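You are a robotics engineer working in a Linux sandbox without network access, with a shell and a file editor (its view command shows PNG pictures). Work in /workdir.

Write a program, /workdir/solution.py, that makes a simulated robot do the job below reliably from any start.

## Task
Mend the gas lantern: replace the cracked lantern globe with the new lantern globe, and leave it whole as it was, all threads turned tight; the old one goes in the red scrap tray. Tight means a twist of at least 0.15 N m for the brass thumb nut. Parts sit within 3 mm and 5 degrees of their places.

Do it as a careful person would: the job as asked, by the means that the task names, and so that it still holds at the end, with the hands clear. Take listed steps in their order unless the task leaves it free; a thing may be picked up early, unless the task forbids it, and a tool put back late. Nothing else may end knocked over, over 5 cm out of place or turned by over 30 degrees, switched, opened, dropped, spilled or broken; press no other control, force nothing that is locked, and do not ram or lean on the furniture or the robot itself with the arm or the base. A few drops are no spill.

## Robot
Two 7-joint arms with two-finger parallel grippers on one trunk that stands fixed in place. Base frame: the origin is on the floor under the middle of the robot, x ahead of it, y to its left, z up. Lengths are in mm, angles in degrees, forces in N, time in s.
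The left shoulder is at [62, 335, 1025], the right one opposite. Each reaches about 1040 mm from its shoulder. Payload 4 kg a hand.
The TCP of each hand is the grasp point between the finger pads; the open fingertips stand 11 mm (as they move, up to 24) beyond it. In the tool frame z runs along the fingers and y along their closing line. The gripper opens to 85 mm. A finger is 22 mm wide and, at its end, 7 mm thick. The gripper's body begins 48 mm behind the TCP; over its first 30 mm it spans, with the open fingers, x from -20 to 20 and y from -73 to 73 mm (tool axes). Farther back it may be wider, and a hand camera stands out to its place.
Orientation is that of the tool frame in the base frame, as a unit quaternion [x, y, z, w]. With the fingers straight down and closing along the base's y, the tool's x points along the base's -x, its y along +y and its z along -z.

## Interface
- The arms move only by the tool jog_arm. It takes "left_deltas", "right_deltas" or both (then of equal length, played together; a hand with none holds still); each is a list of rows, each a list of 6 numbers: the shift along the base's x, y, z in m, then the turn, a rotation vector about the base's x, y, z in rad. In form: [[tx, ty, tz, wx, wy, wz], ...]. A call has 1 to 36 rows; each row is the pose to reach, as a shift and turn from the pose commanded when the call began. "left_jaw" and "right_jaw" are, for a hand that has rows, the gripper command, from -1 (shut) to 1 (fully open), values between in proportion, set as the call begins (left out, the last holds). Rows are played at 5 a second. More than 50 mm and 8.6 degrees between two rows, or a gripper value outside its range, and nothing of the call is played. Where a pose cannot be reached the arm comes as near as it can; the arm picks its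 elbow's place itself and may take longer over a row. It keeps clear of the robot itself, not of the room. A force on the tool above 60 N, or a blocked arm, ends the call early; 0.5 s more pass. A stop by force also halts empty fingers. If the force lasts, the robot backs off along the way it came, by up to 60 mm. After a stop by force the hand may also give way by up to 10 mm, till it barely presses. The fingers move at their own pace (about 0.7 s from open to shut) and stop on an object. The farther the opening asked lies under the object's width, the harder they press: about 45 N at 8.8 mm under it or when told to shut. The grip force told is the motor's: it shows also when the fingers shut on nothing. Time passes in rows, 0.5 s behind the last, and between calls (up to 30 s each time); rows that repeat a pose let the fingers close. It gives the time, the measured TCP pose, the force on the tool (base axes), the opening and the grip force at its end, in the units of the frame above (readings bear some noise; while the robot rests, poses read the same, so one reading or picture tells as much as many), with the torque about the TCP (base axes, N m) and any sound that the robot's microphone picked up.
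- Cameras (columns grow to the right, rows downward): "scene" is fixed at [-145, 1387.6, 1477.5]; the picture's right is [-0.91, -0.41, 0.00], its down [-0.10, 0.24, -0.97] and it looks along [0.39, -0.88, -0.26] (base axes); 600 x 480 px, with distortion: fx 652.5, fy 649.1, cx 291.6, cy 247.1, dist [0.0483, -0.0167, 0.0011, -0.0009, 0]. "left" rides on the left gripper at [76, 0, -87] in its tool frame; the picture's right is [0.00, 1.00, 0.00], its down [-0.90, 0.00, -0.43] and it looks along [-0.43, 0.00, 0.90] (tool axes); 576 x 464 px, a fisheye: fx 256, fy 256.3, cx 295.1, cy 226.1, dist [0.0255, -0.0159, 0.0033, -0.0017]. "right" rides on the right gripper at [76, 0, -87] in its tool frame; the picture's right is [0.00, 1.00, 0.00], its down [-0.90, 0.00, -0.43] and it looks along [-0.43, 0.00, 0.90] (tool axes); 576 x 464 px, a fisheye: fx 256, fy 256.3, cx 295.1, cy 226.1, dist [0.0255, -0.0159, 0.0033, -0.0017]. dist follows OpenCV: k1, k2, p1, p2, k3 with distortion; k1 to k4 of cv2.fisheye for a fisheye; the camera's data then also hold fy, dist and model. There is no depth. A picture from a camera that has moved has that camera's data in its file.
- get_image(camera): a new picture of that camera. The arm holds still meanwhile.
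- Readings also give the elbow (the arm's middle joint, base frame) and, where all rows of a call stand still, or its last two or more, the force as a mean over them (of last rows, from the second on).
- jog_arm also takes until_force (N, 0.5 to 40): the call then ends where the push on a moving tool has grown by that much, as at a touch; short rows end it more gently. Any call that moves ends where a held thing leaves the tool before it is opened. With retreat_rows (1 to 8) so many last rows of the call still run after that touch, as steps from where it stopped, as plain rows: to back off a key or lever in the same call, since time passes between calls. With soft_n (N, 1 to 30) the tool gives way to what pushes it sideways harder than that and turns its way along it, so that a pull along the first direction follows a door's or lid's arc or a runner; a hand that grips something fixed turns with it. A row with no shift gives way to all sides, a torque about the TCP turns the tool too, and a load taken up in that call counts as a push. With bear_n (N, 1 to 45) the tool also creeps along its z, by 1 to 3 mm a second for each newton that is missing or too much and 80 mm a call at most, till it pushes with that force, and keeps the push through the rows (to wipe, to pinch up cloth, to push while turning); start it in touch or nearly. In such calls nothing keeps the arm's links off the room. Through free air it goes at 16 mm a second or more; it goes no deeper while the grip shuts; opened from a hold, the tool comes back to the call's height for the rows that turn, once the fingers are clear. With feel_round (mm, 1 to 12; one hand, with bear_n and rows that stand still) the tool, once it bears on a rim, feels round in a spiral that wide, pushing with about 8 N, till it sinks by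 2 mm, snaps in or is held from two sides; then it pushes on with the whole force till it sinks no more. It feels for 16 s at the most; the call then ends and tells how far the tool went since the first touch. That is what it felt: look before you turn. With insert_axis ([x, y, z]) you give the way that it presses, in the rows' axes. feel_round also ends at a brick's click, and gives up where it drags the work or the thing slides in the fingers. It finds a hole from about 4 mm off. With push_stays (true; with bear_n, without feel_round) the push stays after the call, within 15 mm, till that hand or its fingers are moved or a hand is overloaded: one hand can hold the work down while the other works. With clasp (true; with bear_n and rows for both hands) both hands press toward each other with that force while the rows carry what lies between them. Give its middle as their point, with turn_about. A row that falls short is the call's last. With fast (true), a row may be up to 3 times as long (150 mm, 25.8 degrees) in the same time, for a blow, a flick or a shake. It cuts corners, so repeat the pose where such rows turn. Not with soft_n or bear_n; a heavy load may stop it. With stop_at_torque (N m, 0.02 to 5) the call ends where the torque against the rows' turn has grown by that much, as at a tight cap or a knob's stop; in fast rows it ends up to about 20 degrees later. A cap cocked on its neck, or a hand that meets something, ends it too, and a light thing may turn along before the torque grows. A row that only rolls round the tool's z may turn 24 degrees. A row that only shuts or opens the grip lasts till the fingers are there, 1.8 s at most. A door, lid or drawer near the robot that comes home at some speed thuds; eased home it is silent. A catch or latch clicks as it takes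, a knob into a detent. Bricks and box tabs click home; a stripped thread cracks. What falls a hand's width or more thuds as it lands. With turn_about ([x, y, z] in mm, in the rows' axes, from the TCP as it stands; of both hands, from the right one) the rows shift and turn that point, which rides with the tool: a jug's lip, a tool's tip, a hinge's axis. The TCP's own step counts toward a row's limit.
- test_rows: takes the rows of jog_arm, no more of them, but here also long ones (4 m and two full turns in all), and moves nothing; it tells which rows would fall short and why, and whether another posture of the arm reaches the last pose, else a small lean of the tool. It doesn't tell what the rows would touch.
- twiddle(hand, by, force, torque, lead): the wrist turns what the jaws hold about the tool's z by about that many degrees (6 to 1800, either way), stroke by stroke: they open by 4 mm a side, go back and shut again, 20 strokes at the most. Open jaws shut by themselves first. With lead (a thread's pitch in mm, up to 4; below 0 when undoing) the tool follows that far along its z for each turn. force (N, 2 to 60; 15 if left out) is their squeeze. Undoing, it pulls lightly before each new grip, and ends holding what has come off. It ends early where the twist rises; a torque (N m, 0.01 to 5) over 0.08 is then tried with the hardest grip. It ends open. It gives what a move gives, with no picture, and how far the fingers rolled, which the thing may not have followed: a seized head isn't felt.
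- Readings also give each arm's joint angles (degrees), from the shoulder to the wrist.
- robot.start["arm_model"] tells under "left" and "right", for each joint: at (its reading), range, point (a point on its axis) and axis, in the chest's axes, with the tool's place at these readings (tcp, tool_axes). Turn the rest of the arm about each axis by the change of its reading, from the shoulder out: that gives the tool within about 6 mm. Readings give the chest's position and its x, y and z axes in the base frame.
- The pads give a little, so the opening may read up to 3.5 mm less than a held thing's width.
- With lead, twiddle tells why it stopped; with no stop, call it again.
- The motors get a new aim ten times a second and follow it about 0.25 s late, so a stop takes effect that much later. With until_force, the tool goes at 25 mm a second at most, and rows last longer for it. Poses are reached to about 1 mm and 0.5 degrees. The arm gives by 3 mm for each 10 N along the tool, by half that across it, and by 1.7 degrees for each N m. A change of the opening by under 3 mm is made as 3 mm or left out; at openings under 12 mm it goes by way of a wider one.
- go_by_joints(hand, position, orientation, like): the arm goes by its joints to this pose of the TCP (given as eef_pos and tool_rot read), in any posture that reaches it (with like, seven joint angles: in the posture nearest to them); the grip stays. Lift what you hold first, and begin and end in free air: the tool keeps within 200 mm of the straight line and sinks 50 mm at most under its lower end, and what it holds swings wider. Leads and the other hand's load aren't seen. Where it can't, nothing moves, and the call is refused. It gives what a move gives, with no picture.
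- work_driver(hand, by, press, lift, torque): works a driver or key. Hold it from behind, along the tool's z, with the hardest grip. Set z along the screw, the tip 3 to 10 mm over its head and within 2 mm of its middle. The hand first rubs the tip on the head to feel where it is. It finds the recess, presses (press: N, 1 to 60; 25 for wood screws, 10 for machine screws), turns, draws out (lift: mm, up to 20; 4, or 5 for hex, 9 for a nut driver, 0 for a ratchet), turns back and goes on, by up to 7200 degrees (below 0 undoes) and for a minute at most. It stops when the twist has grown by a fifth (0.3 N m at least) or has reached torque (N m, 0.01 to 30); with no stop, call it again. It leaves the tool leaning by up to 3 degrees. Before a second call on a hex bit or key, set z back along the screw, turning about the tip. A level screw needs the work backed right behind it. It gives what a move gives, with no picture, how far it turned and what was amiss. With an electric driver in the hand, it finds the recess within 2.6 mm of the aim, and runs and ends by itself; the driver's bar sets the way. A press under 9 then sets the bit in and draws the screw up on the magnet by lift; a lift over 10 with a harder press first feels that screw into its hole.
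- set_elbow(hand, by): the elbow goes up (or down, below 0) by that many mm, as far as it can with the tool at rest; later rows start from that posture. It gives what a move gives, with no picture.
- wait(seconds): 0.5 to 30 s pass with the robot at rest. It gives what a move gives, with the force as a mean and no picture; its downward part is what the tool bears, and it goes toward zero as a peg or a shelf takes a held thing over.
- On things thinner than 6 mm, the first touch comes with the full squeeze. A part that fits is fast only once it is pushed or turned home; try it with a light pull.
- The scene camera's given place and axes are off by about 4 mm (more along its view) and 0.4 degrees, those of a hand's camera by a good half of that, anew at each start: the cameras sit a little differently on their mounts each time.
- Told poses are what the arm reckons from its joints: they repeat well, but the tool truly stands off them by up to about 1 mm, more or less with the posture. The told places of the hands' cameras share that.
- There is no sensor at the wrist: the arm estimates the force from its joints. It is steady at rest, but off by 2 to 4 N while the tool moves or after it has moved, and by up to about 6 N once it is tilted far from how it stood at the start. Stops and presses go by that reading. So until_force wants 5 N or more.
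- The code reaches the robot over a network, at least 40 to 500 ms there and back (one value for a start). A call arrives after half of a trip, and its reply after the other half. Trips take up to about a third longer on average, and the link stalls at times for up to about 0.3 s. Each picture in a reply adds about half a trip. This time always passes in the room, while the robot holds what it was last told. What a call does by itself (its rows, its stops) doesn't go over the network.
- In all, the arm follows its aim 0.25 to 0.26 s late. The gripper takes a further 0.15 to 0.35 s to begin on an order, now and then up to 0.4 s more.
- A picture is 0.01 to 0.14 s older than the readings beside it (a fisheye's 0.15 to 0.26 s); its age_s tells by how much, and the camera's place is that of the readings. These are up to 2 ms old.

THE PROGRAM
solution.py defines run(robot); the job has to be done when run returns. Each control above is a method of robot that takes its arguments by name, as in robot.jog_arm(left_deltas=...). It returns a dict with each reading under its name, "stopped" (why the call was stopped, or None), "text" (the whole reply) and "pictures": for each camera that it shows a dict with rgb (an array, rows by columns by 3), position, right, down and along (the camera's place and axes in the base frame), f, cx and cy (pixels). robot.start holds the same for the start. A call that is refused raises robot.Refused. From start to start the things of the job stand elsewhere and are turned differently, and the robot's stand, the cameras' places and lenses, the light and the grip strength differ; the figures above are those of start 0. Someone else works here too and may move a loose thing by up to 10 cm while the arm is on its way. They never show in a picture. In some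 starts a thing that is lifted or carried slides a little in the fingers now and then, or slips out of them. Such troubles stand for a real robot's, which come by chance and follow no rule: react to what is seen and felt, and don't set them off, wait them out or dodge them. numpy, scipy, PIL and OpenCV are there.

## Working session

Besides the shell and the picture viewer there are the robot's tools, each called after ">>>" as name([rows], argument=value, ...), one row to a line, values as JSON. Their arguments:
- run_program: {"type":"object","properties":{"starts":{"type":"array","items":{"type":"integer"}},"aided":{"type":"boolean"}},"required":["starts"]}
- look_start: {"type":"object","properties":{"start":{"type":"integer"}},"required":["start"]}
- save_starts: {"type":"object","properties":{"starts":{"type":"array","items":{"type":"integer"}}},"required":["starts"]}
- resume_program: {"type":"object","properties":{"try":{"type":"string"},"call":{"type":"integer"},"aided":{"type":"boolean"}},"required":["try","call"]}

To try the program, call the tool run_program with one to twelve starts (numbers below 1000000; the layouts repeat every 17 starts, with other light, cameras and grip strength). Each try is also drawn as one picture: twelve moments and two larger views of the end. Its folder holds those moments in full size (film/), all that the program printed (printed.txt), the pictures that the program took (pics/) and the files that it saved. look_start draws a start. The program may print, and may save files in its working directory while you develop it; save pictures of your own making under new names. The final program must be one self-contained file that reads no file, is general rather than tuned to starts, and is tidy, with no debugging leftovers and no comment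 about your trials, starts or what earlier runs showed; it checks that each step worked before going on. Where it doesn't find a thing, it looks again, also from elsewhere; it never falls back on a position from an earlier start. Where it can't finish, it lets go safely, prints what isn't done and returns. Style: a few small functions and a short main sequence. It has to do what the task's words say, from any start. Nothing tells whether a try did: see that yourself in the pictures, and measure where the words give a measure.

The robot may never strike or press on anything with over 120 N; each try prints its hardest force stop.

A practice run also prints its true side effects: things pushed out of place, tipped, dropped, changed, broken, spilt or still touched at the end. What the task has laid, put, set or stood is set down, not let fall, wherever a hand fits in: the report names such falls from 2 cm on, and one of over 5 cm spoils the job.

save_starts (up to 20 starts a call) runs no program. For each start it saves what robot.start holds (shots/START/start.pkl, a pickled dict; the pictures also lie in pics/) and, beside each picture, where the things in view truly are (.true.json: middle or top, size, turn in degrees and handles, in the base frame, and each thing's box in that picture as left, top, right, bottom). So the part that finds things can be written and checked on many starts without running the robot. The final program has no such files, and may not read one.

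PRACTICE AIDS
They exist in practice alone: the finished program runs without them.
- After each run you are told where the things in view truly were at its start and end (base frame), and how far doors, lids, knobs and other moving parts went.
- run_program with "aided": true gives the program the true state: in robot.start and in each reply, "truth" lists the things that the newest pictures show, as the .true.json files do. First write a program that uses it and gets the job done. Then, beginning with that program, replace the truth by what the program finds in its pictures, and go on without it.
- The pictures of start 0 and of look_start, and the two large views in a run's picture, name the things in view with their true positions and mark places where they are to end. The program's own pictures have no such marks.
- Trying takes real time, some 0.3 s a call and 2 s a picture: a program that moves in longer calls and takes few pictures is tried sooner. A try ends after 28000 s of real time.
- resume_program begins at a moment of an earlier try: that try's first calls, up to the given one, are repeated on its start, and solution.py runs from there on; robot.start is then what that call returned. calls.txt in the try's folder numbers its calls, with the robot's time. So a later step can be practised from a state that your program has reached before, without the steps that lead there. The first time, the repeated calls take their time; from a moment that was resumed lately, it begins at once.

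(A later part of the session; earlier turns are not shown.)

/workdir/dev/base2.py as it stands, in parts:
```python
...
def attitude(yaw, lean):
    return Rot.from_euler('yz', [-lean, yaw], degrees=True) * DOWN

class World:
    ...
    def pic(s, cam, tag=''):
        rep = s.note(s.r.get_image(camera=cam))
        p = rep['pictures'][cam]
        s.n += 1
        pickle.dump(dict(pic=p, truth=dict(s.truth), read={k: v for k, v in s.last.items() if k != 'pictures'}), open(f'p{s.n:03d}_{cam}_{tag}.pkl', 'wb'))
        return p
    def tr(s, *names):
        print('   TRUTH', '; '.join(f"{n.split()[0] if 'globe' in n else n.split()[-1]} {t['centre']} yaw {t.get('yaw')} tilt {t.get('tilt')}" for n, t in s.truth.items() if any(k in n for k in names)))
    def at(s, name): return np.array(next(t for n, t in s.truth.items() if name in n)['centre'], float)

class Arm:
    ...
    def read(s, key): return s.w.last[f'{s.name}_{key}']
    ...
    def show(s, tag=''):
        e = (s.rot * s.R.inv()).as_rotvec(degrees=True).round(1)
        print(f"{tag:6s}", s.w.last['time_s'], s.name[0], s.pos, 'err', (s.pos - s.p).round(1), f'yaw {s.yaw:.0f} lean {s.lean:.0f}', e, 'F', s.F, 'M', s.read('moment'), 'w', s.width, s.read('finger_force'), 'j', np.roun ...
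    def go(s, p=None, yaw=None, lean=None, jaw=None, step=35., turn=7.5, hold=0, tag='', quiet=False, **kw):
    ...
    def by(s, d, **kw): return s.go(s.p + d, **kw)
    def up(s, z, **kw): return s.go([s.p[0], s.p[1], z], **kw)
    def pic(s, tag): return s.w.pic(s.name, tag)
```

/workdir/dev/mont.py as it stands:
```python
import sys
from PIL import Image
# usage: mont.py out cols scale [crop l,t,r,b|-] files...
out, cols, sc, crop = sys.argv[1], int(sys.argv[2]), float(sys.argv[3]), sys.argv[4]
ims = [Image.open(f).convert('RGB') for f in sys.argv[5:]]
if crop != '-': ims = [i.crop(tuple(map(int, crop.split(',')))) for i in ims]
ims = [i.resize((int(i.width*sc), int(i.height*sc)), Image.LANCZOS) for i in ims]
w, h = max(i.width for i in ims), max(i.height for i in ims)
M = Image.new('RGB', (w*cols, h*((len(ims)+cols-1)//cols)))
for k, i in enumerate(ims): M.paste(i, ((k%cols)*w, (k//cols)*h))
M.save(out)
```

>>> run_program(starts=[4], aided=true)

```text
start 4: the program ran to its end; ended at 24 s after 20 calls; force stops 0; side effects: gl base is still touched; picture: runs/009_start4/film.png
truly, at the start (base frame, mm): new lantern globe middle [501.0, -187.0, 894.0], turned -16.0 degrees; lantern hood middle [505.0, -50.0, 1046.0], turned -90.0 degrees; brass thumb nut middle [505.0, -50.0, 1066.0], turned -90.0 degrees; cracked lantern globe middle [505.0, -50.0, 1006.0], turned -90.0 degrees; red scrap tray top [604.0, 115.0, 864.0], turned -93.0 degrees; purple gas lantern middle [505.0, -50.0, 964.0], turned -90.0 degrees
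truly, at the end (base frame, mm): new lantern globe middle [501.0, -187.0, 894.0], turned -16.0 degrees; lantern hood middle [505.0, -51.0, 1046.0], turned -90.0 degrees; brass thumb nut middle [505.0, -51.0, 1066.0], turned -90.0 degrees; cracked lantern globe middle [505.0, -51.0, 1006.0], turned -90.0 degrees; red scrap tray top [604.0, 115.0, 864.0], turned -93.0 degrees; purple gas lantern middle [505.0, -51.0, 964.0], turned -90.0 degrees; red scrap tray middle [604.0, 115.0, 872.0], turned -93.0 degrees; lantern leaflet middle [694.0, -180.0, 993.0], turned -90.0 degrees; green lime middle [769.0, 61.0, 880.0], turned 108.0 degrees; green lime middle [749.0, 116.0, 880.0], turned 108.0 degrees; roti press handle middle [840.0, -140.0, 1017.0], turned to -0.0 degrees (shut 0.0, open 80.0); green lime middle [769.0, 171.0, 880.0], turned 108.0 degrees; pressure lamp middle [467.0, -651.0, 1051.0], turned 0.0 degrees; pressure lamp air pump middle [555.0, -645.0, 1024.0], slid to -0.0 (shut 0.0, open 35.0); pressure lamp spark button middle [386.0, -666.0, 944.0], slid to -0.0 (shut 0.0, open 4.0)
truly, parts that move: pressure lamp air pump slides from 0 (shut) to 35 (open) mm: -0 at the start, -0 to -0 on the way, -0 at the end; roti press handle turns from 0 (shut) to 80 (open) degrees: -0 at the start, -0 to -0 on the way, -0 at the end; pressure lamp spark button slides from 0 (shut) to 4 (open) mm: -0 at the start, -0 to -0 on the way, -0 at the end
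oached as far as the arm can: row 11 (row 11: joint 4 at its end (1 is at the shoulder); short by 17.0 mm and 7.0 degrees)
       5.8 l [ 379.1   81.8 1082.1] err [-5.7 11.6 32.1] yaw -45 lean 75 [8.4 9.5 7.5] F [-0.9 -1.4  3.5] M [0.46, 0.15, 0.42] w 85.2 0.1 j [  2 -16 -26 145  45 -18 135] 
   TEXT left hand out of reach, approached as far as the arm can: row 1 (row 1: joint 4 at its end (1 is at the shoulder); short by 26.0 mm and 4.0 degrees)
       7.8 l [ 380.5   80.4 1079.9] err [-46.7  52.6  89.9] yaw -45 lean 75 [8.3 9.4 7.5] F [-2.  -0.7  2.5] M [0.41, -0.03, 0.45] w 85.2 0.1 j [-15 -19 -37 145  56 -25 124] 
   TEXT the right upper arm leant on something, up to 24 N | stops so far: 1 | stopped in row 13 (right hand): the arm was blocked (upper arm on something outside); the commanded pose is now the measured one
       13.4 r [ 425.9 -251.3 1006.4] err [ 0.9 -1.3  6.4] yaw 70 lean 60 [-2.3  0.3 -2.7] F [2.1 0.2 1.9] M [-0.26, 0.21, 0.01] w 85.2 0.1 j [ -55  105 -145  126   72   85  176] STOP
   TEXT the right upper arm leant on something, up to 61 N | hardest press of base, trunk or arm so far: 53 N | stops so far: 2 | stopped in row 1 (right hand): the arm was blocked (upper arm on something outside); the commanded pose is now the measured one
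       14.6 r [ 429.1 -254.4 1010.4] err [-75.9 -74.4   0.4] yaw 80 lean 75 [-17.2   3.3 -13.1] F [1.3 1.4 1.7] M [-0.32, 0.26, -0.22] w 85.2 0.0 j [ -54  105 -147  126   73   87  176] STOP
   TEXT the right upper arm leant on something, up to 10 N | hardest press of base, trunk or arm so far: 53 N | stops so far: 2
       18.1 l [469.4 -14.4 975.6] err [-0.2  0.2 -0.4] yaw -37 lean 62 [ 0.1 -0.1  0.1] F [-1.3  0.   2.2] M [0.39, -0.02, 0.22] w 85.2 0.0 j [ -95  -36 -116  137   32  -50  134] 
   TEXT the right upper arm leant on something, up to 9 N | hardest press of base, trunk or arm so far: 53 N | stops so far: 2
       20.2 l [504.7 -50.  975.6] err [-0.3  0.  -0.4] yaw -37 lean 62 [ 0.1  0.1 -0. ] F [-2.   0.3  1.9] M [0.21, -0.06, 0.39] w 85.2 0.0 j [ -97  -39 -118  129   33  -45  128] 
   TRUTH lantern [505.0, -50.0, 964.0] yaw -90.0 tilt 0
   TEXT the right upper arm leant on something, up to 9 N | hardest press of base, trunk or arm so far: 53 N | stops so far: 2
       23.0 l [504.5 -50.1 975.9] err [-0.5 -0.1 -0.1] yaw -37 lean 62 [ 0.1 -0.   0. ] F [-2.1  2.1  2.2] M [0.16, -0.08, 0.43] w 69.2 47.0 j [ -97  -39 -118  129   32  -45  128] 
   TRUTH lantern [505.0, -51.0, 964.0] yaw -90.0 tilt 0
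```

```bash
cd /workdir; D=$(ls -d runs/* | tail -1); ls $D/pics/*.png; python3 dev/mont.py pics/a.png 3 1 - $(ls $D/pics/*.png | tail -n +4 | head -12)
```

```text
runs/009_start4/pics/000_left.png
runs/009_start4/pics/000_right.png
runs/009_start4/pics/000_scene.png
runs/009_start4/pics/004_left.png
runs/009_start4/pics/005_scene.png
runs/009_start4/pics/007_left.png
runs/009_start4/pics/010_right.png
runs/009_start4/pics/012_right.png
runs/009_start4/pics/014_left.png
runs/009_start4/pics/017_left.png
runs/009_start4/pics/018_scene.png
runs/009_start4/pics/019_right.png
runs/009_start4/pics/021_left.png
runs/009_start4/pics/022_scene.png
runs/009_start4/pics/023_right.png
```

View /workdir/pics/a.png

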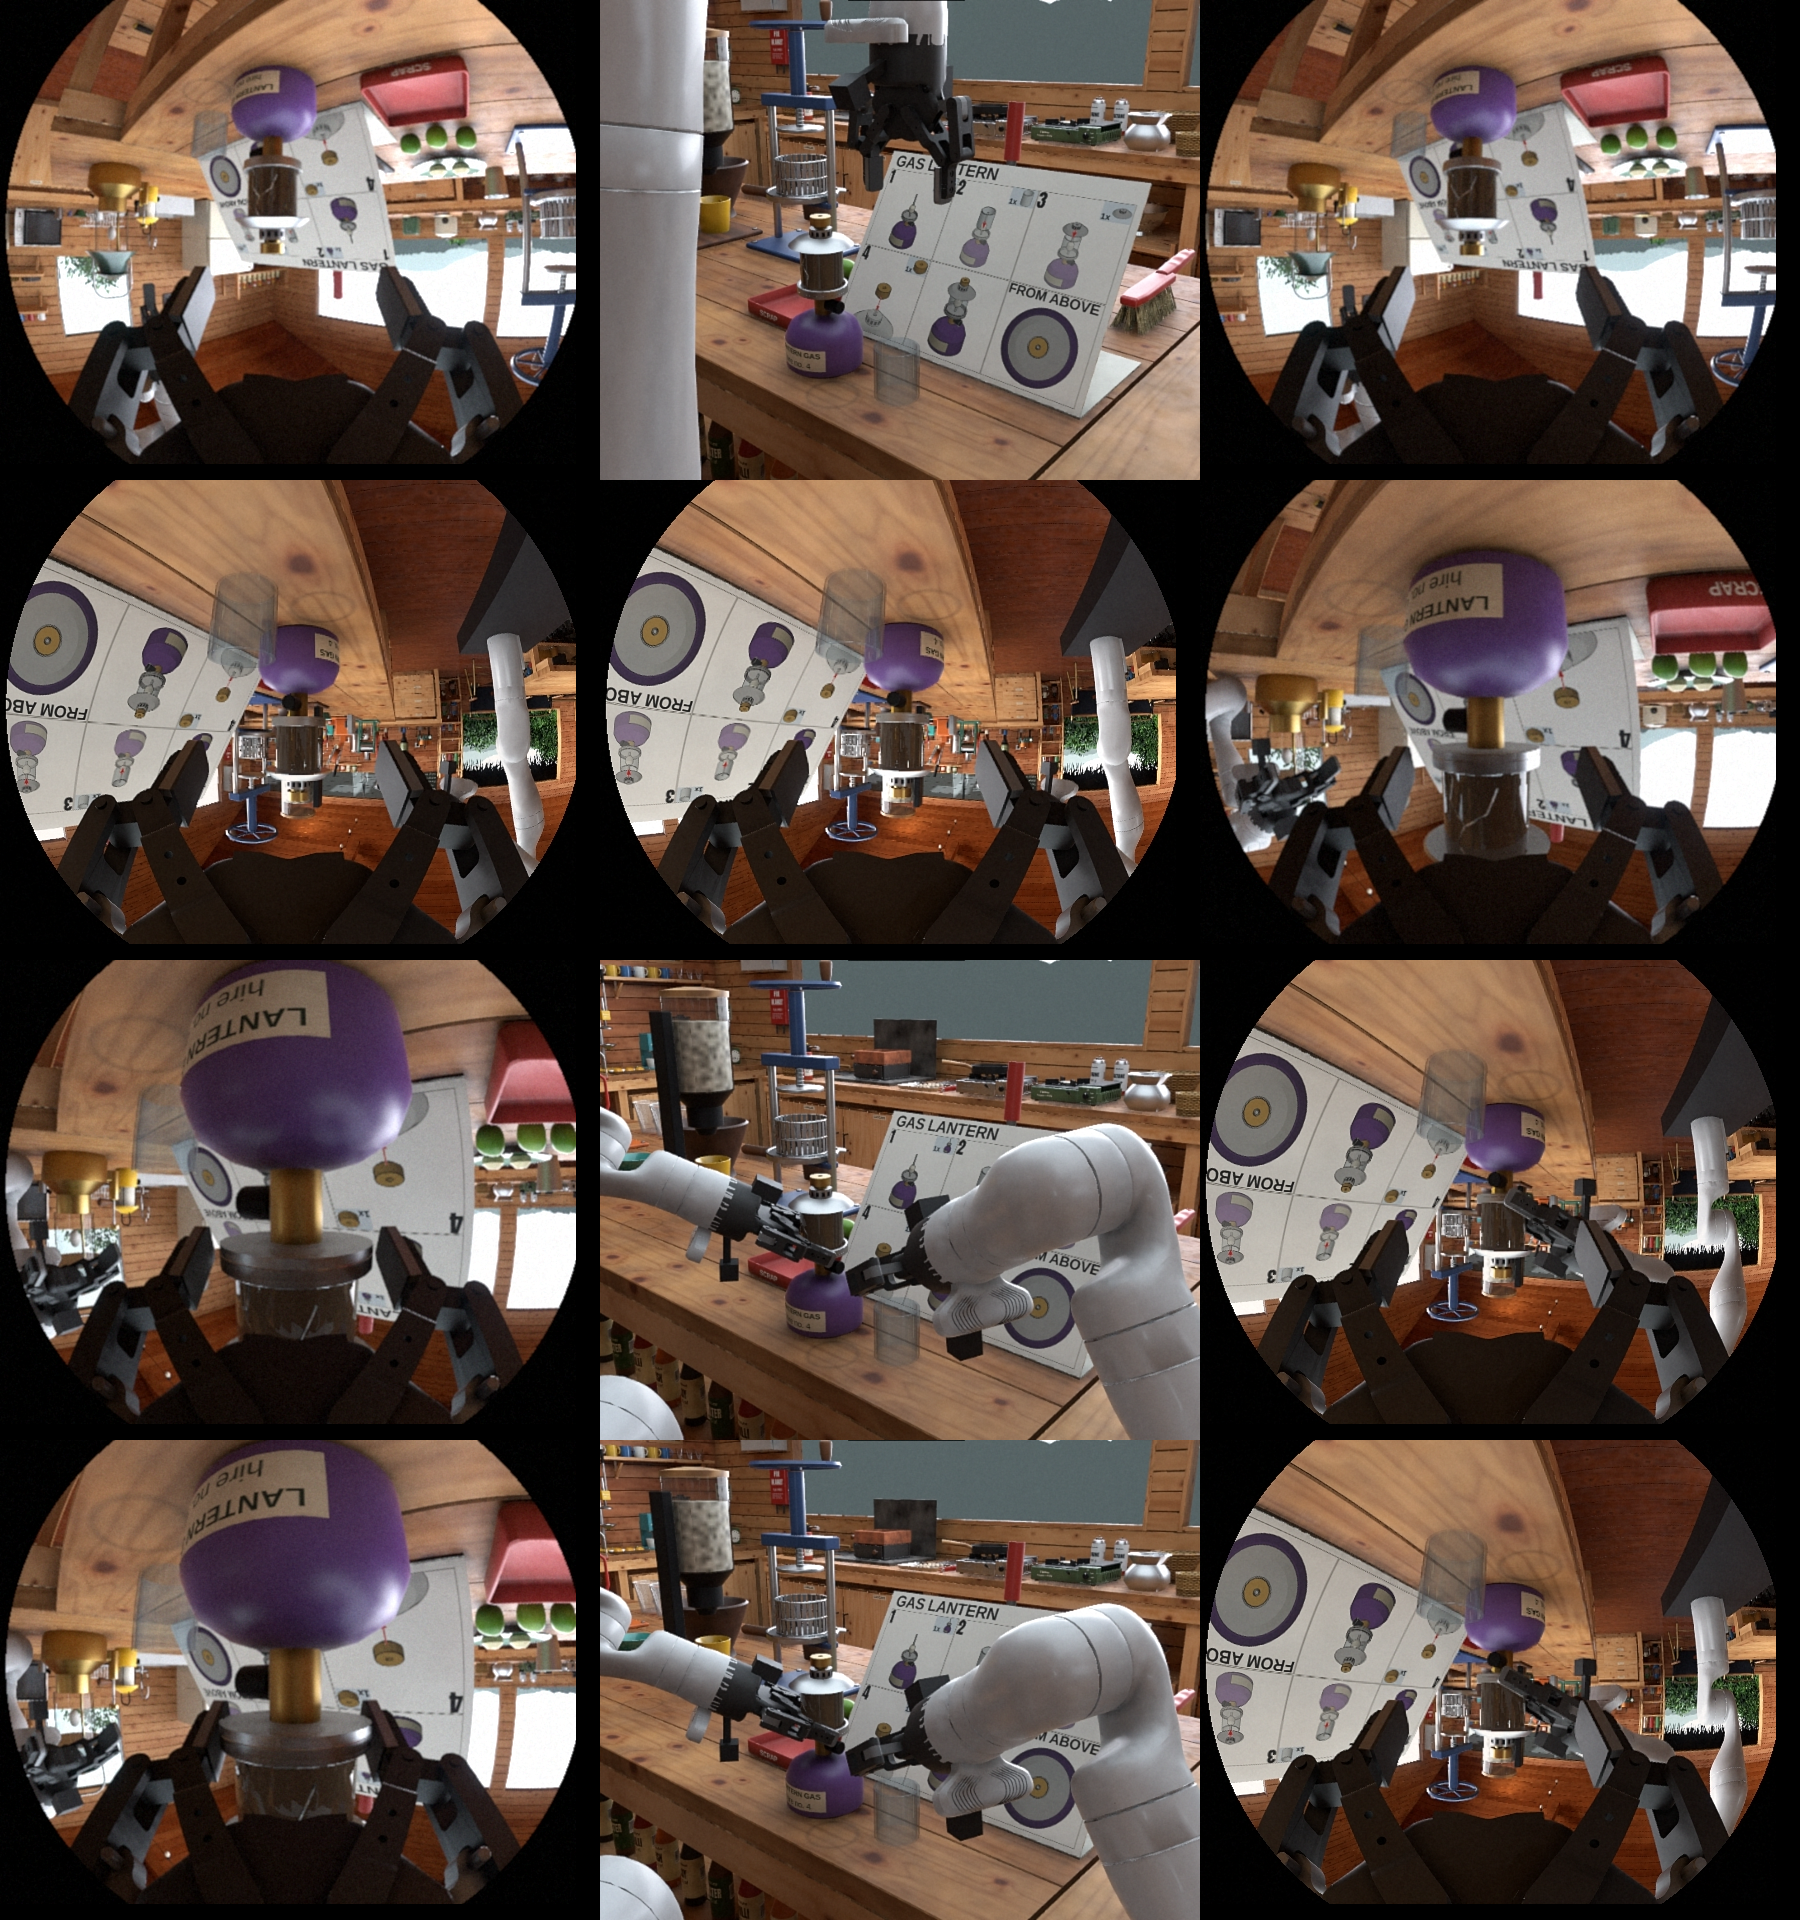

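```bash
cd /workdir; cat > dev/cam.py <<'EOF'
import numpy as np, cv2, pickle, glob
def project(c, P):
    q = (np.asarray(P, float) - c['position']) @ np.array([c['right'], c['down'], c['along']]).T
    if c['model'] == 'fisheye':
        r = np.hypot(q[..., 0], q[..., 1]) + 1e-9
        t = np.arctan2(r, q[..., 2]); k = c['dist']
        s = t * (1 + k[0]*t**2 + k[1]*t**4 + k[2]*t**6 + k[3]*t**8) / r
    else:
        r2 = (q[..., 0]**2 + q[..., 1]**2) / q[..., 2]**2; k = c['dist']
        s = (1 + k[0]*r2 + k[1]*r2**2) / q[..., 2]
    return np.stack([c['cx'] + c['f']*s*q[..., 0], c['cy'] + c['fy']*s*q[..., 1]], -1)
def sample(c, P, img=None, interp=cv2.INTER_LINEAR):
    uv = project(c, P).astype(np.float32)
    return cv2.remap(c['rgb'] if img is None else img, uv[..., 0], uv[..., 1], interp)
def ortho(c, x0, x1, y0, y1, z, res):
    X, Y = np.meshgrid(np.arange(x1, x0, -res), np.arange(y1, y0, -res), indexing='ij')
    return sample(c, np.stack([X, Y, np.full_like(X, z, dtype=float)], -1), interp=cv2.INTER_CUBIC)
def load(pat): return pickle.load(open(sorted(glob.glob(pat))[0], 'rb'))
EOF
python3 - <<'EOF'
import sys; sys.path.insert(0,'dev')
from cam import *
c=load('runs/002_start4/p002*')['pic']
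im=ortho(c,305,705,-550,350,860,.6).copy()
for dx in range(-200,200,50): cv2.line(im,(0,int((200-dx)/.6)),(30,int((200-dx)/.6)),(255,255,0)); cv2.putText(im,str(dx),(30,int((200-dx)/.6)),0,.5,(255,255,0))
for dy in range(-450,400,50): cv2.line(im,(int((400-dy)/.6),0),(int((400-dy)/.6),20),(255,255,0)); cv2.putText(im,str(dy),(int((400-dy)/.6),35),0,.5,(255,255,0))
# side section through the lantern axis, from the left hand's view
d=load('runs/009_start4/p006*'); c=d['pic']; print(c['position'])
A=np.array([505,-50,0.]); v=A-c['position']; v[2]=0; v/=np.linalg.norm(v); u=np.array([v[1],-v[0],0])
Z,U=np.meshgrid(np.arange(1085,900,-.28),np.arange(-70,70,.28),indexing='ij')
s=sample(c,A+U[...,None]*u+Z[...,None]*[0,0,1],interp=cv2.INTER_CUBIC).copy()
d=load('runs/009_start4/p004*'); c=d['pic']; print(c['position'])
v=A-c['position']; v[2]=0; v/=np.linalg.norm(v); u=np.array([v[1],-v[0],0])
s2=sample(c,A+U[...,None]*u+Z[...,None]*[0,0,1],interp=cv2.INTER_CUBIC).copy()
for q in (s,s2):
  for z in range(900,1085,10): cv2.line(q,(0,int((1085-z)/.28)),(25,int((1085-z)/.28)),(0,255,0)); cv2.putText(q,str(z),(27,int((1085-z)/.28)+4),0,.4,(0,255,0))
  for x in range(-60,70,10): cv2.line(q,(int((x+70)/.28),0),(int((x+70)/.28),15),(0,255,0))
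out=np.zeros((im.shape[0]+s.shape[0],im.shape[1],3),np.uint8); out[:im.shape[0]]=im; out[im.shape[0]:,:2*s.shape[1]]=np.hstack([s,s2])
cv2.imwrite('pics/a.png',out[...,::-1])
EOF
```

```text
[380.1  53.2 948.3]
[ 381.1 -356.8  989.9]
```

View /workdir/pics/a.png

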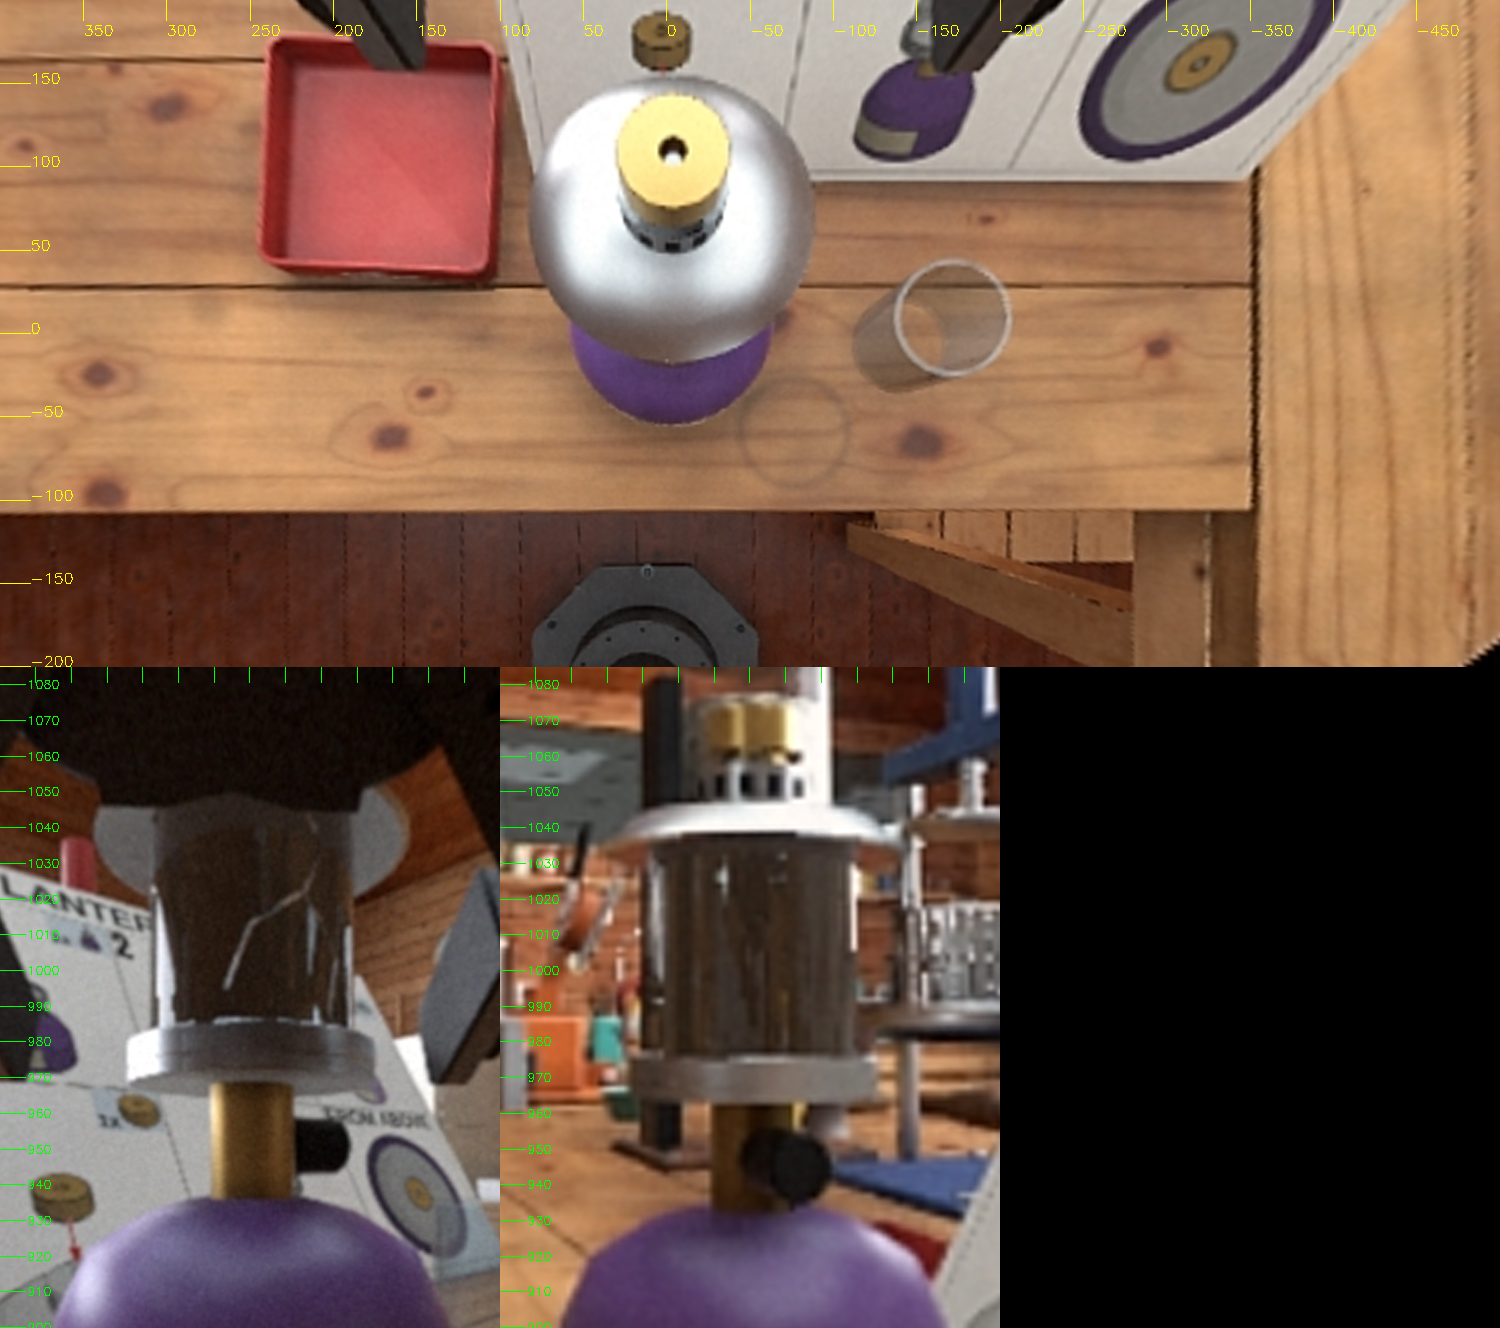

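```bash
cd /workdir; cat > dev/e9.py <<'EOF'
def run(robot):
    w = World(robot); R = Arm(w, 'right'); Lh = Arm(w, 'left')
    def axis(): return w.at('gas') * [1, 1, 0]
    def Z(z): return np.array([0, 0, z], float)
    def yaw_at(p): return min(0, np.degrees(np.arctan2(p[1] + 335, p[0] - 62)) - 25)
    STANDBY = [330, 380, 1200]
    def hold():
        A = axis(); d = attitude(-58, 66).apply([0, 0, 1])
        Lh.go(A + Z(976) - 200 * d + Z(60), -58, 50, jaw=85, tag='hold')
        Lh.go(A + Z(976) - 60 * d, -58, 66, quiet=True)
        Lh.go(A + Z(976) - 3 * d, step=15, tag='hold'); print('   elbow', Lh.read('elbow'))
        Lh.go(jaw=0, tag='hold')
    def unhold():
        d = attitude(-58, 66).apply([0, 0, 1])
        Lh.go(jaw=85, quiet=True); Lh.by(-57 * d, step=20, quiet=True)
        Lh.go(Lh.p - 140 * d + Z(60), -58, 50, quiet=True)
        Lh.go(STANDBY, -58, 0, tag='away')
    def check(tag, *names):
        R.pic(tag); R.show(tag); w.tr(*names)
    A = axis()
    Lh.go(STANDBY, -58, 0)
    R.go(A + [-50, -120, 1160], 0, 0); check('survey', 'new', 'gas', 'tray')
    R.go(A + [-50, 30, 1150], 0, 10); check('survey', 'new', 'gas', 'tray')
    A = axis()
    R.go(A + [0, 0, 1110], 0, 0, jaw=50); check('nut', 'gas')
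    hold()
    for y in (-100, -200, -300):
        R.go(None, y, turn=22, quiet=True); check('nut', 'nut')
    P = w.at('nut') + Z(19)
    R.go(P, jaw=40, step=15)
    for k in range(10):
        R.go(jaw=0, quiet=True)
        R.go(P + Z(.8), 0, turn=8.3 if k == 0 else 23, quiet=True)
        P[2] += .83
        z = R.pos[2]
        R.go(P + Z(4), hold=1, tag='pull')
        if R.pos[2] - z > 2.5: break
        R.go(P, quiet=True); R.go(jaw=38, quiet=True); R.go(None, -300, turn=23, quiet=True)
    check('nut_free', 'nut', 'gas')
    R.by(Z(16), step=8); check('nut_held', 'nut', 'gas')
    unhold()
    G = w.at('new'); A = axis()
    def spot(taken, r):
        c = [A + [dx, dy, 0] for dx in np.arange(-95 + r, 70 - r, 5.) for dy in np.arange(-335 + r, -120, 5.)]
        return max(c, key=lambda q: min(np.linalg.norm((q - t)[:2] * [1, .75]) - tr for t, tr in taken))
    Hs = spot([(G, 29), (A, 54)], 43); Ns = spot([(G, 29), (A, 54), (Hs, 43)], 20)
    print('spots', Hs - A, Ns - A, G - A)
    def put(p, z, lean, jaw, name, yaw=None):
        R.go([p[0], p[1], R.p[2]], yaw_at(p) if yaw is None else yaw, lean); check('carry', name)
        R.up(z + 12, quiet=True); check('low', name)
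        R.up(z - 8, step=3, until_force=5, tag='down')
        R.go(jaw=jaw, quiet=True); R.by(Z(45), quiet=True); check('put', name)
    def take(name, dz, lean, jaw, yaw=None):
        p = w.at(name)
        R.go([p[0], p[1], max(R.p[2], 1000)], yaw_at(p) if yaw is None else yaw, lean, jaw=jaw); check('far', name)
        p = w.at(name)
        R.go(p + Z(dz + 45)); check('near', name)
        p = w.at(name)
        R.go(p + Z(dz), step=15, hold=1, quiet=True); R.go(jaw=0, quiet=True); check('grip', name)
        R.by(Z(25), step=10, quiet=True); check('lift', name)
    put(Ns, 887, 0, 45, 'nut')
    R.up(1110, quiet=True)
    take('hood', 25.5, 0, 50); R.up(1113, quiet=True); check('held', 'hood')
    put(Hs, 897.5, 0, 50, 'hood')
    R.up(1110, quiet=True); A = axis()
    R.go(A + [-40, 0, 1110], 0, 0, jaw=85); check('rod', 'gas')
    R.go(A + [-30, 0, 1100], 0, 35); check('rod', 'gas')
    R.go(w.at('cracked') + [-30, 0, 60], step=20, quiet=True)
    R.go(w.at('cracked') + Z(14), step=15, hold=1); R.go(jaw=0); check('grip', 'cracked')
    R.by(Z(30), step=10, quiet=True); check('lift', 'cracked')
    R.by(Z(80), step=20); check('held', 'cracked', 'tray')
    T = w.at('tray'); y = np.degrees(np.arctan2(T[1] + 335, T[0] - 62)) - 25
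    R.go([T[0], T[1], R.p[2]], y); check('carry', 'cracked', 'tray'); print('   elbow', R.read('elbow'))
    T = w.at('tray')
    put(T, 912, 35, 85, 'cracked', y)
    R.up(1130); R.go(A + [-40, -30, 1120], 0, 0); check('rod', 'gas', 'new')
    take('new', 28, 15, 85)
    R.up(1138); check('held', 'new')
    A = axis()
    R.go(A + [-45, 0, 1138], 0); check('carry', 'new', 'gas')
    A = axis(); off = (R.pos - w.at('new'))
    R.go(A + [0, 0, 1138]); check('over', 'new', 'gas')
    R.up(1050, step=20); check('over', 'new', 'gas')
    R.up(1026, step=3, until_force=5, tag='down'); R.go(jaw=85); R.up(1110); check('put', 'new', 'gas')
    R.go(None, 0, 0)
    take('hood', 25.5, 0, 50); R.up(1116); check('held', 'hood')
    A = axis(); R.go(A + [-60, 0, 1116], 0); check('carry', 'hood', 'gas')
    A = axis(); R.go(A + [0, 0, 1114]); check('over', 'hood', 'gas')
    R.up(1066, step=3, until_force=6, tag='down'); check('down', 'hood', 'gas')
    R.go(jaw=50); R.up(1110); check('put', 'hood', 'gas')
    take('nut', 19, 0, 45); R.up(1116); check('held', 'nut')
    hold()
    A = axis(); R.go(A + [10, 0, 1112], 0); check('carry', 'nut', 'gas')
    A = axis(); R.go(A + [0, 0, 1104]); check('over', 'nut', 'gas')
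    R.up(1085, step=3, until_force=6, tag='down'); check('down', 'nut', 'gas')
    P = R.p.copy()
    for k in range(10):
        R.go(P - Z(3), quiet=True)
        r = R.go(P - Z(3.8), -300, turn=15, stop_at_torque=.3, tag='screw')
        if r['stopped']: break
        P[2] = R.pos[2]
        R.go(P, quiet=True); R.go(jaw=38, quiet=True); R.go(None, 0, turn=23, quiet=True); R.go(jaw=0, quiet=True)
    check('tight', 'nut', 'gas')
    R.go(jaw=45); R.go(None, -60, turn=23); R.up(1110); unhold(); check('end', 'nut', 'gas', 'hood', 'globe')
EOF
cat dev/base2.py dev/e9.py > solution.py
```

```text
(no output)
```

>>> run_program(starts=[1,8], aided=true)

```text
start 1: the program ran to its end; ended at 468 s after 240 calls; force stops 1, the hardest at 64 N; side effects: none; picture: runs/010_start1/film.png
truly, at the start (base frame, mm): new lantern globe middle [532.0, -86.0, 894.0], turned 141.0 degrees; lantern hood middle [505.0, 50.0, 1046.0], turned -90.0 degrees; brass thumb nut middle [505.0, 50.0, 1066.0], turned -90.0 degrees; cracked lantern globe middle [505.0, 50.0, 1006.0], turned -90.0 degrees; red scrap tray top [532.0, 266.0, 864.0], turned -55.0 degrees; purple gas lantern middle [505.0, 50.0, 964.0], turned -90.0 degrees; red scrap tray middle [532.0, 266.0, 872.0], turned -55.0 degrees; lantern leaflet middle [694.0, -80.0, 993.0], turned -90.0 degrees
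truly, at the end (base frame, mm): new lantern globe middle [569.0, -2.0, 889.0], turned 151.0 degrees; lantern hood middle [504.0, 49.0, 1028.0], turned -99.0 degrees; brass thumb nut middle [504.0, 50.0, 1066.0], turned 155.0 degrees; cracked lantern globe middle [532.0, 266.0, 898.0], turned -63.0 degrees; red scrap tray top [532.0, 266.0, 864.0], turned -55.0 degrees; purple gas lantern middle [504.0, 50.0, 965.0], turned -91.0 degrees; lantern leaflet middle [698.0, -81.0, 993.0], turned -91.0 degrees; red scrap tray middle [532.0, 266.0, 872.0], turned -55.0 degrees; roti press handle middle [840.0, -40.0, 1017.0], turned to -0.0 degrees (shut 0.0, open 80.0); green lime middle [769.0, 161.0, 880.0], turned 108.0 degrees; green lime middle [749.0, 216.0, 880.0], turned 108.0 degrees; green lime middle [769.0, 271.0, 880.0], turned 108.0 degrees
truly, parts that move: roti press handle turns from 0 (shut) to 80 (open) degrees: -0 at the start, -0 to -0 on the way, -0 at the end; pressure lamp air pump slides from 0 (shut) to 35 (open) mm: -0 at the start, -0 to -0 on the way, -0 at the end; pressure lamp spark button slides from 0 (shut) to 4 (open) mm: -0 at the start, -0 to -0 on the way, -0 at the end; pressure lamp fuel valve turns from 0 (shut) to 120 (open) degrees: 0 at the start, 0 to 0 on the way, 0 at the end; coconut press plate slides from 0 (shut) to 122 (open) mm: 0 at the start, 0 to 0 on the way, 0 at the end; coconut press screw wheel turns from 0 (shut) to 360 (open) degrees: 0 at the start, 0 to 0 on the way, 0 at the end
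1.000e-01 -1.357e+02] F [-0.6  1.5  0.1] M [0.0, -0.01, -0.19] w 27.6 53.6 j [ 37  41 -10  41   6  99  61] STOP
tight  454.2 r [ 503.1   48.6 1081.3] err [0. 0. 0.] yaw -436 lean -0 [0. 0. 0.] F [-0.6  1.5  0.1] M [0.0, -0.01, -0.19] w 27.6 53.6 j [ 37  41 -10  41   6  99  61] STOP
   TRUTH nut [504.0, 49.0, 1066.0] yaw 155.0 tilt 0; lantern [504.0, 49.0, 965.0] yaw -91.0 tilt 0; plate [850.0, 480.0, 1160.0] yaw None tilt None; wheel [861.0, 480.0, 1335.0] yaw None tilt None
   TEXT stops so far: 1, the hardest at 64 N
       456.3 r [ 503.2   48.6 1081.3] err [0.1 0.  0. ] yaw -436 lean -0 [-0.   0.2 -0.1] F [-0.1  0.8  0.4] M [0.02, -0.08, -0.02] w 45.2 0.1 j [ 37  41 -10  41   6  99  61] 
   TEXT right hand out of reach, approached as far as the arm can: row 7 (row 7: joint 6, 7 at its end (1 is at the shoulder); short by 2.0 mm and 15.0 degrees) | stops so far: 1, the hardest at 64 N
       459.8 r [ 501.7   47.5 1080.2] err [-1.4 -1.1 -1.1] yaw -60 lean -0 [  0.   -0.5 124.3] F [-1.6 -0.3  0.4] M [0.23, -0.37, 0.01] w 45.2 0.0 j [  21   60 -100   42   76  118  175] 
   TEXT right hand out of reach, approached as far as the arm can: row 1 (row 1: joint 6, 7 at its end (1 is at the shoulder); short by 21.0 mm and 0.0 degrees) | stops so far: 1, the hardest at 64 N
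       460.8 r [ 499.2   47.6 1088.3] err [ -2.5   0.1 -21.7] yaw 64 lean 0 [ 0.1 -0.1 -0.5] F [-0.7  1.1  0.2] M [-0.01, -0.14, -0.03] w 45.2 0.1 j [  22   60 -100   41   76  118  175] 
   TEXT stops so far: 1, the hardest at 64 N
   TEXT stops so far: 1, the hardest at 64 N
   TEXT stops so far: 1, the hardest at 64 N
   TEXT left hand out of reach, approached as far as the arm can: row 6 (row 6: joint 6, 7 at its end (1 is at the shoulder); short by 10.0 mm and 2.0 degrees) | stops so far: 1, the hardest at 64 N
away   467.5 l [ 344.6  346.2 1184.3] err [ 14.6 -33.8 -15.7] yaw -58 lean 0 [-8.4 -4.9  0.1] F [-1.4  0.4  0.1] M [-0.05, -0.23, -0.02] w 85.2 0.0 j [117 -50  40  89  39 118 175] 
end    467.5 r [ 499.3   47.4 1088.6] err [ 0.1 -0.2  0.3] yaw 64 lean 1 [0. 0. 0.] F [ 0.4 -0.1 -0.4] M [0.16, -0.04, 0.02] w 45.2 0.0 j [  22   60 -100   41   76  118  175] 
   TRUTH new [569.0, -2.0, 889.0] yaw 151.0 tilt 90; hood [504.0, 49.0, 1028.0] yaw -99.0 tilt 0; nut [504.0, 50.0, 1066.0] yaw 155.0 tilt 0; cracked [532.0, 266.0, 898.0] yaw -63.0 tilt 0; lantern [504.0, 50.0, 965.0] yaw -91.0 tilt 0; plate [850.0, 480.0, 1160.0] yaw None tilt None; wheel [861.0, 480.0, 1335.0] yaw None tilt None

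start 8: the program crashed; ended at 0 s after 0 calls; force stops 0; side effects: none; picture: runs/010_start8/film.png
truly, at the start (base frame, mm): new lantern globe middle [618.0, -254.0, 894.0], turned -83.0 degrees; lantern hood middle [605.0, -100.0, 1046.0], turned -90.0 degrees; brass thumb nut middle [605.0, -100.0, 1066.0], turned -90.0 degrees; cracked lantern globe middle [605.0, -100.0, 1006.0], turned -90.0 degrees; red scrap tray top [655.0, 98.0, 864.0], turned -61.0 degrees
truly, at the end (base frame, mm): new lantern globe middle [618.0, -254.0, 894.0], turned -83.0 degrees; lantern hood middle [605.0, -100.0, 1046.0], turned -90.0 degrees; brass thumb nut middle [605.0, -100.0, 1066.0], turned -90.0 degrees; cracked lantern globe middle [605.0, -100.0, 1006.0], turned -90.0 degrees; red scrap tray top [655.0, 98.0, 864.0], turned -61.0 degrees
Traceback (most recent call last):
  File "solution.py", line 90, in run
    A = axis()
  File "solution.py", line 73, in axis
    def axis(): return w.at('gas') * [1, 1, 0]
                       ~~~~^^^^^^^
  File "solution.py", line 27, in at
    def at(s, name): return np.array(next(t for n, t in s.truth.items() if name in n)['centre'], float)
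                                     ~~~~^^^^^^^^^^^^^^^^^^^^^^^^^^^^^^^^^^^^^^^^^^^^
StopIteration
```

```bash
cd /workdir; ls runs
```

```text
002_start4
003_start4
004_start4
005_start4
006_start4
007_start4
008_start4
009_start4
010_start1
010_start8
```

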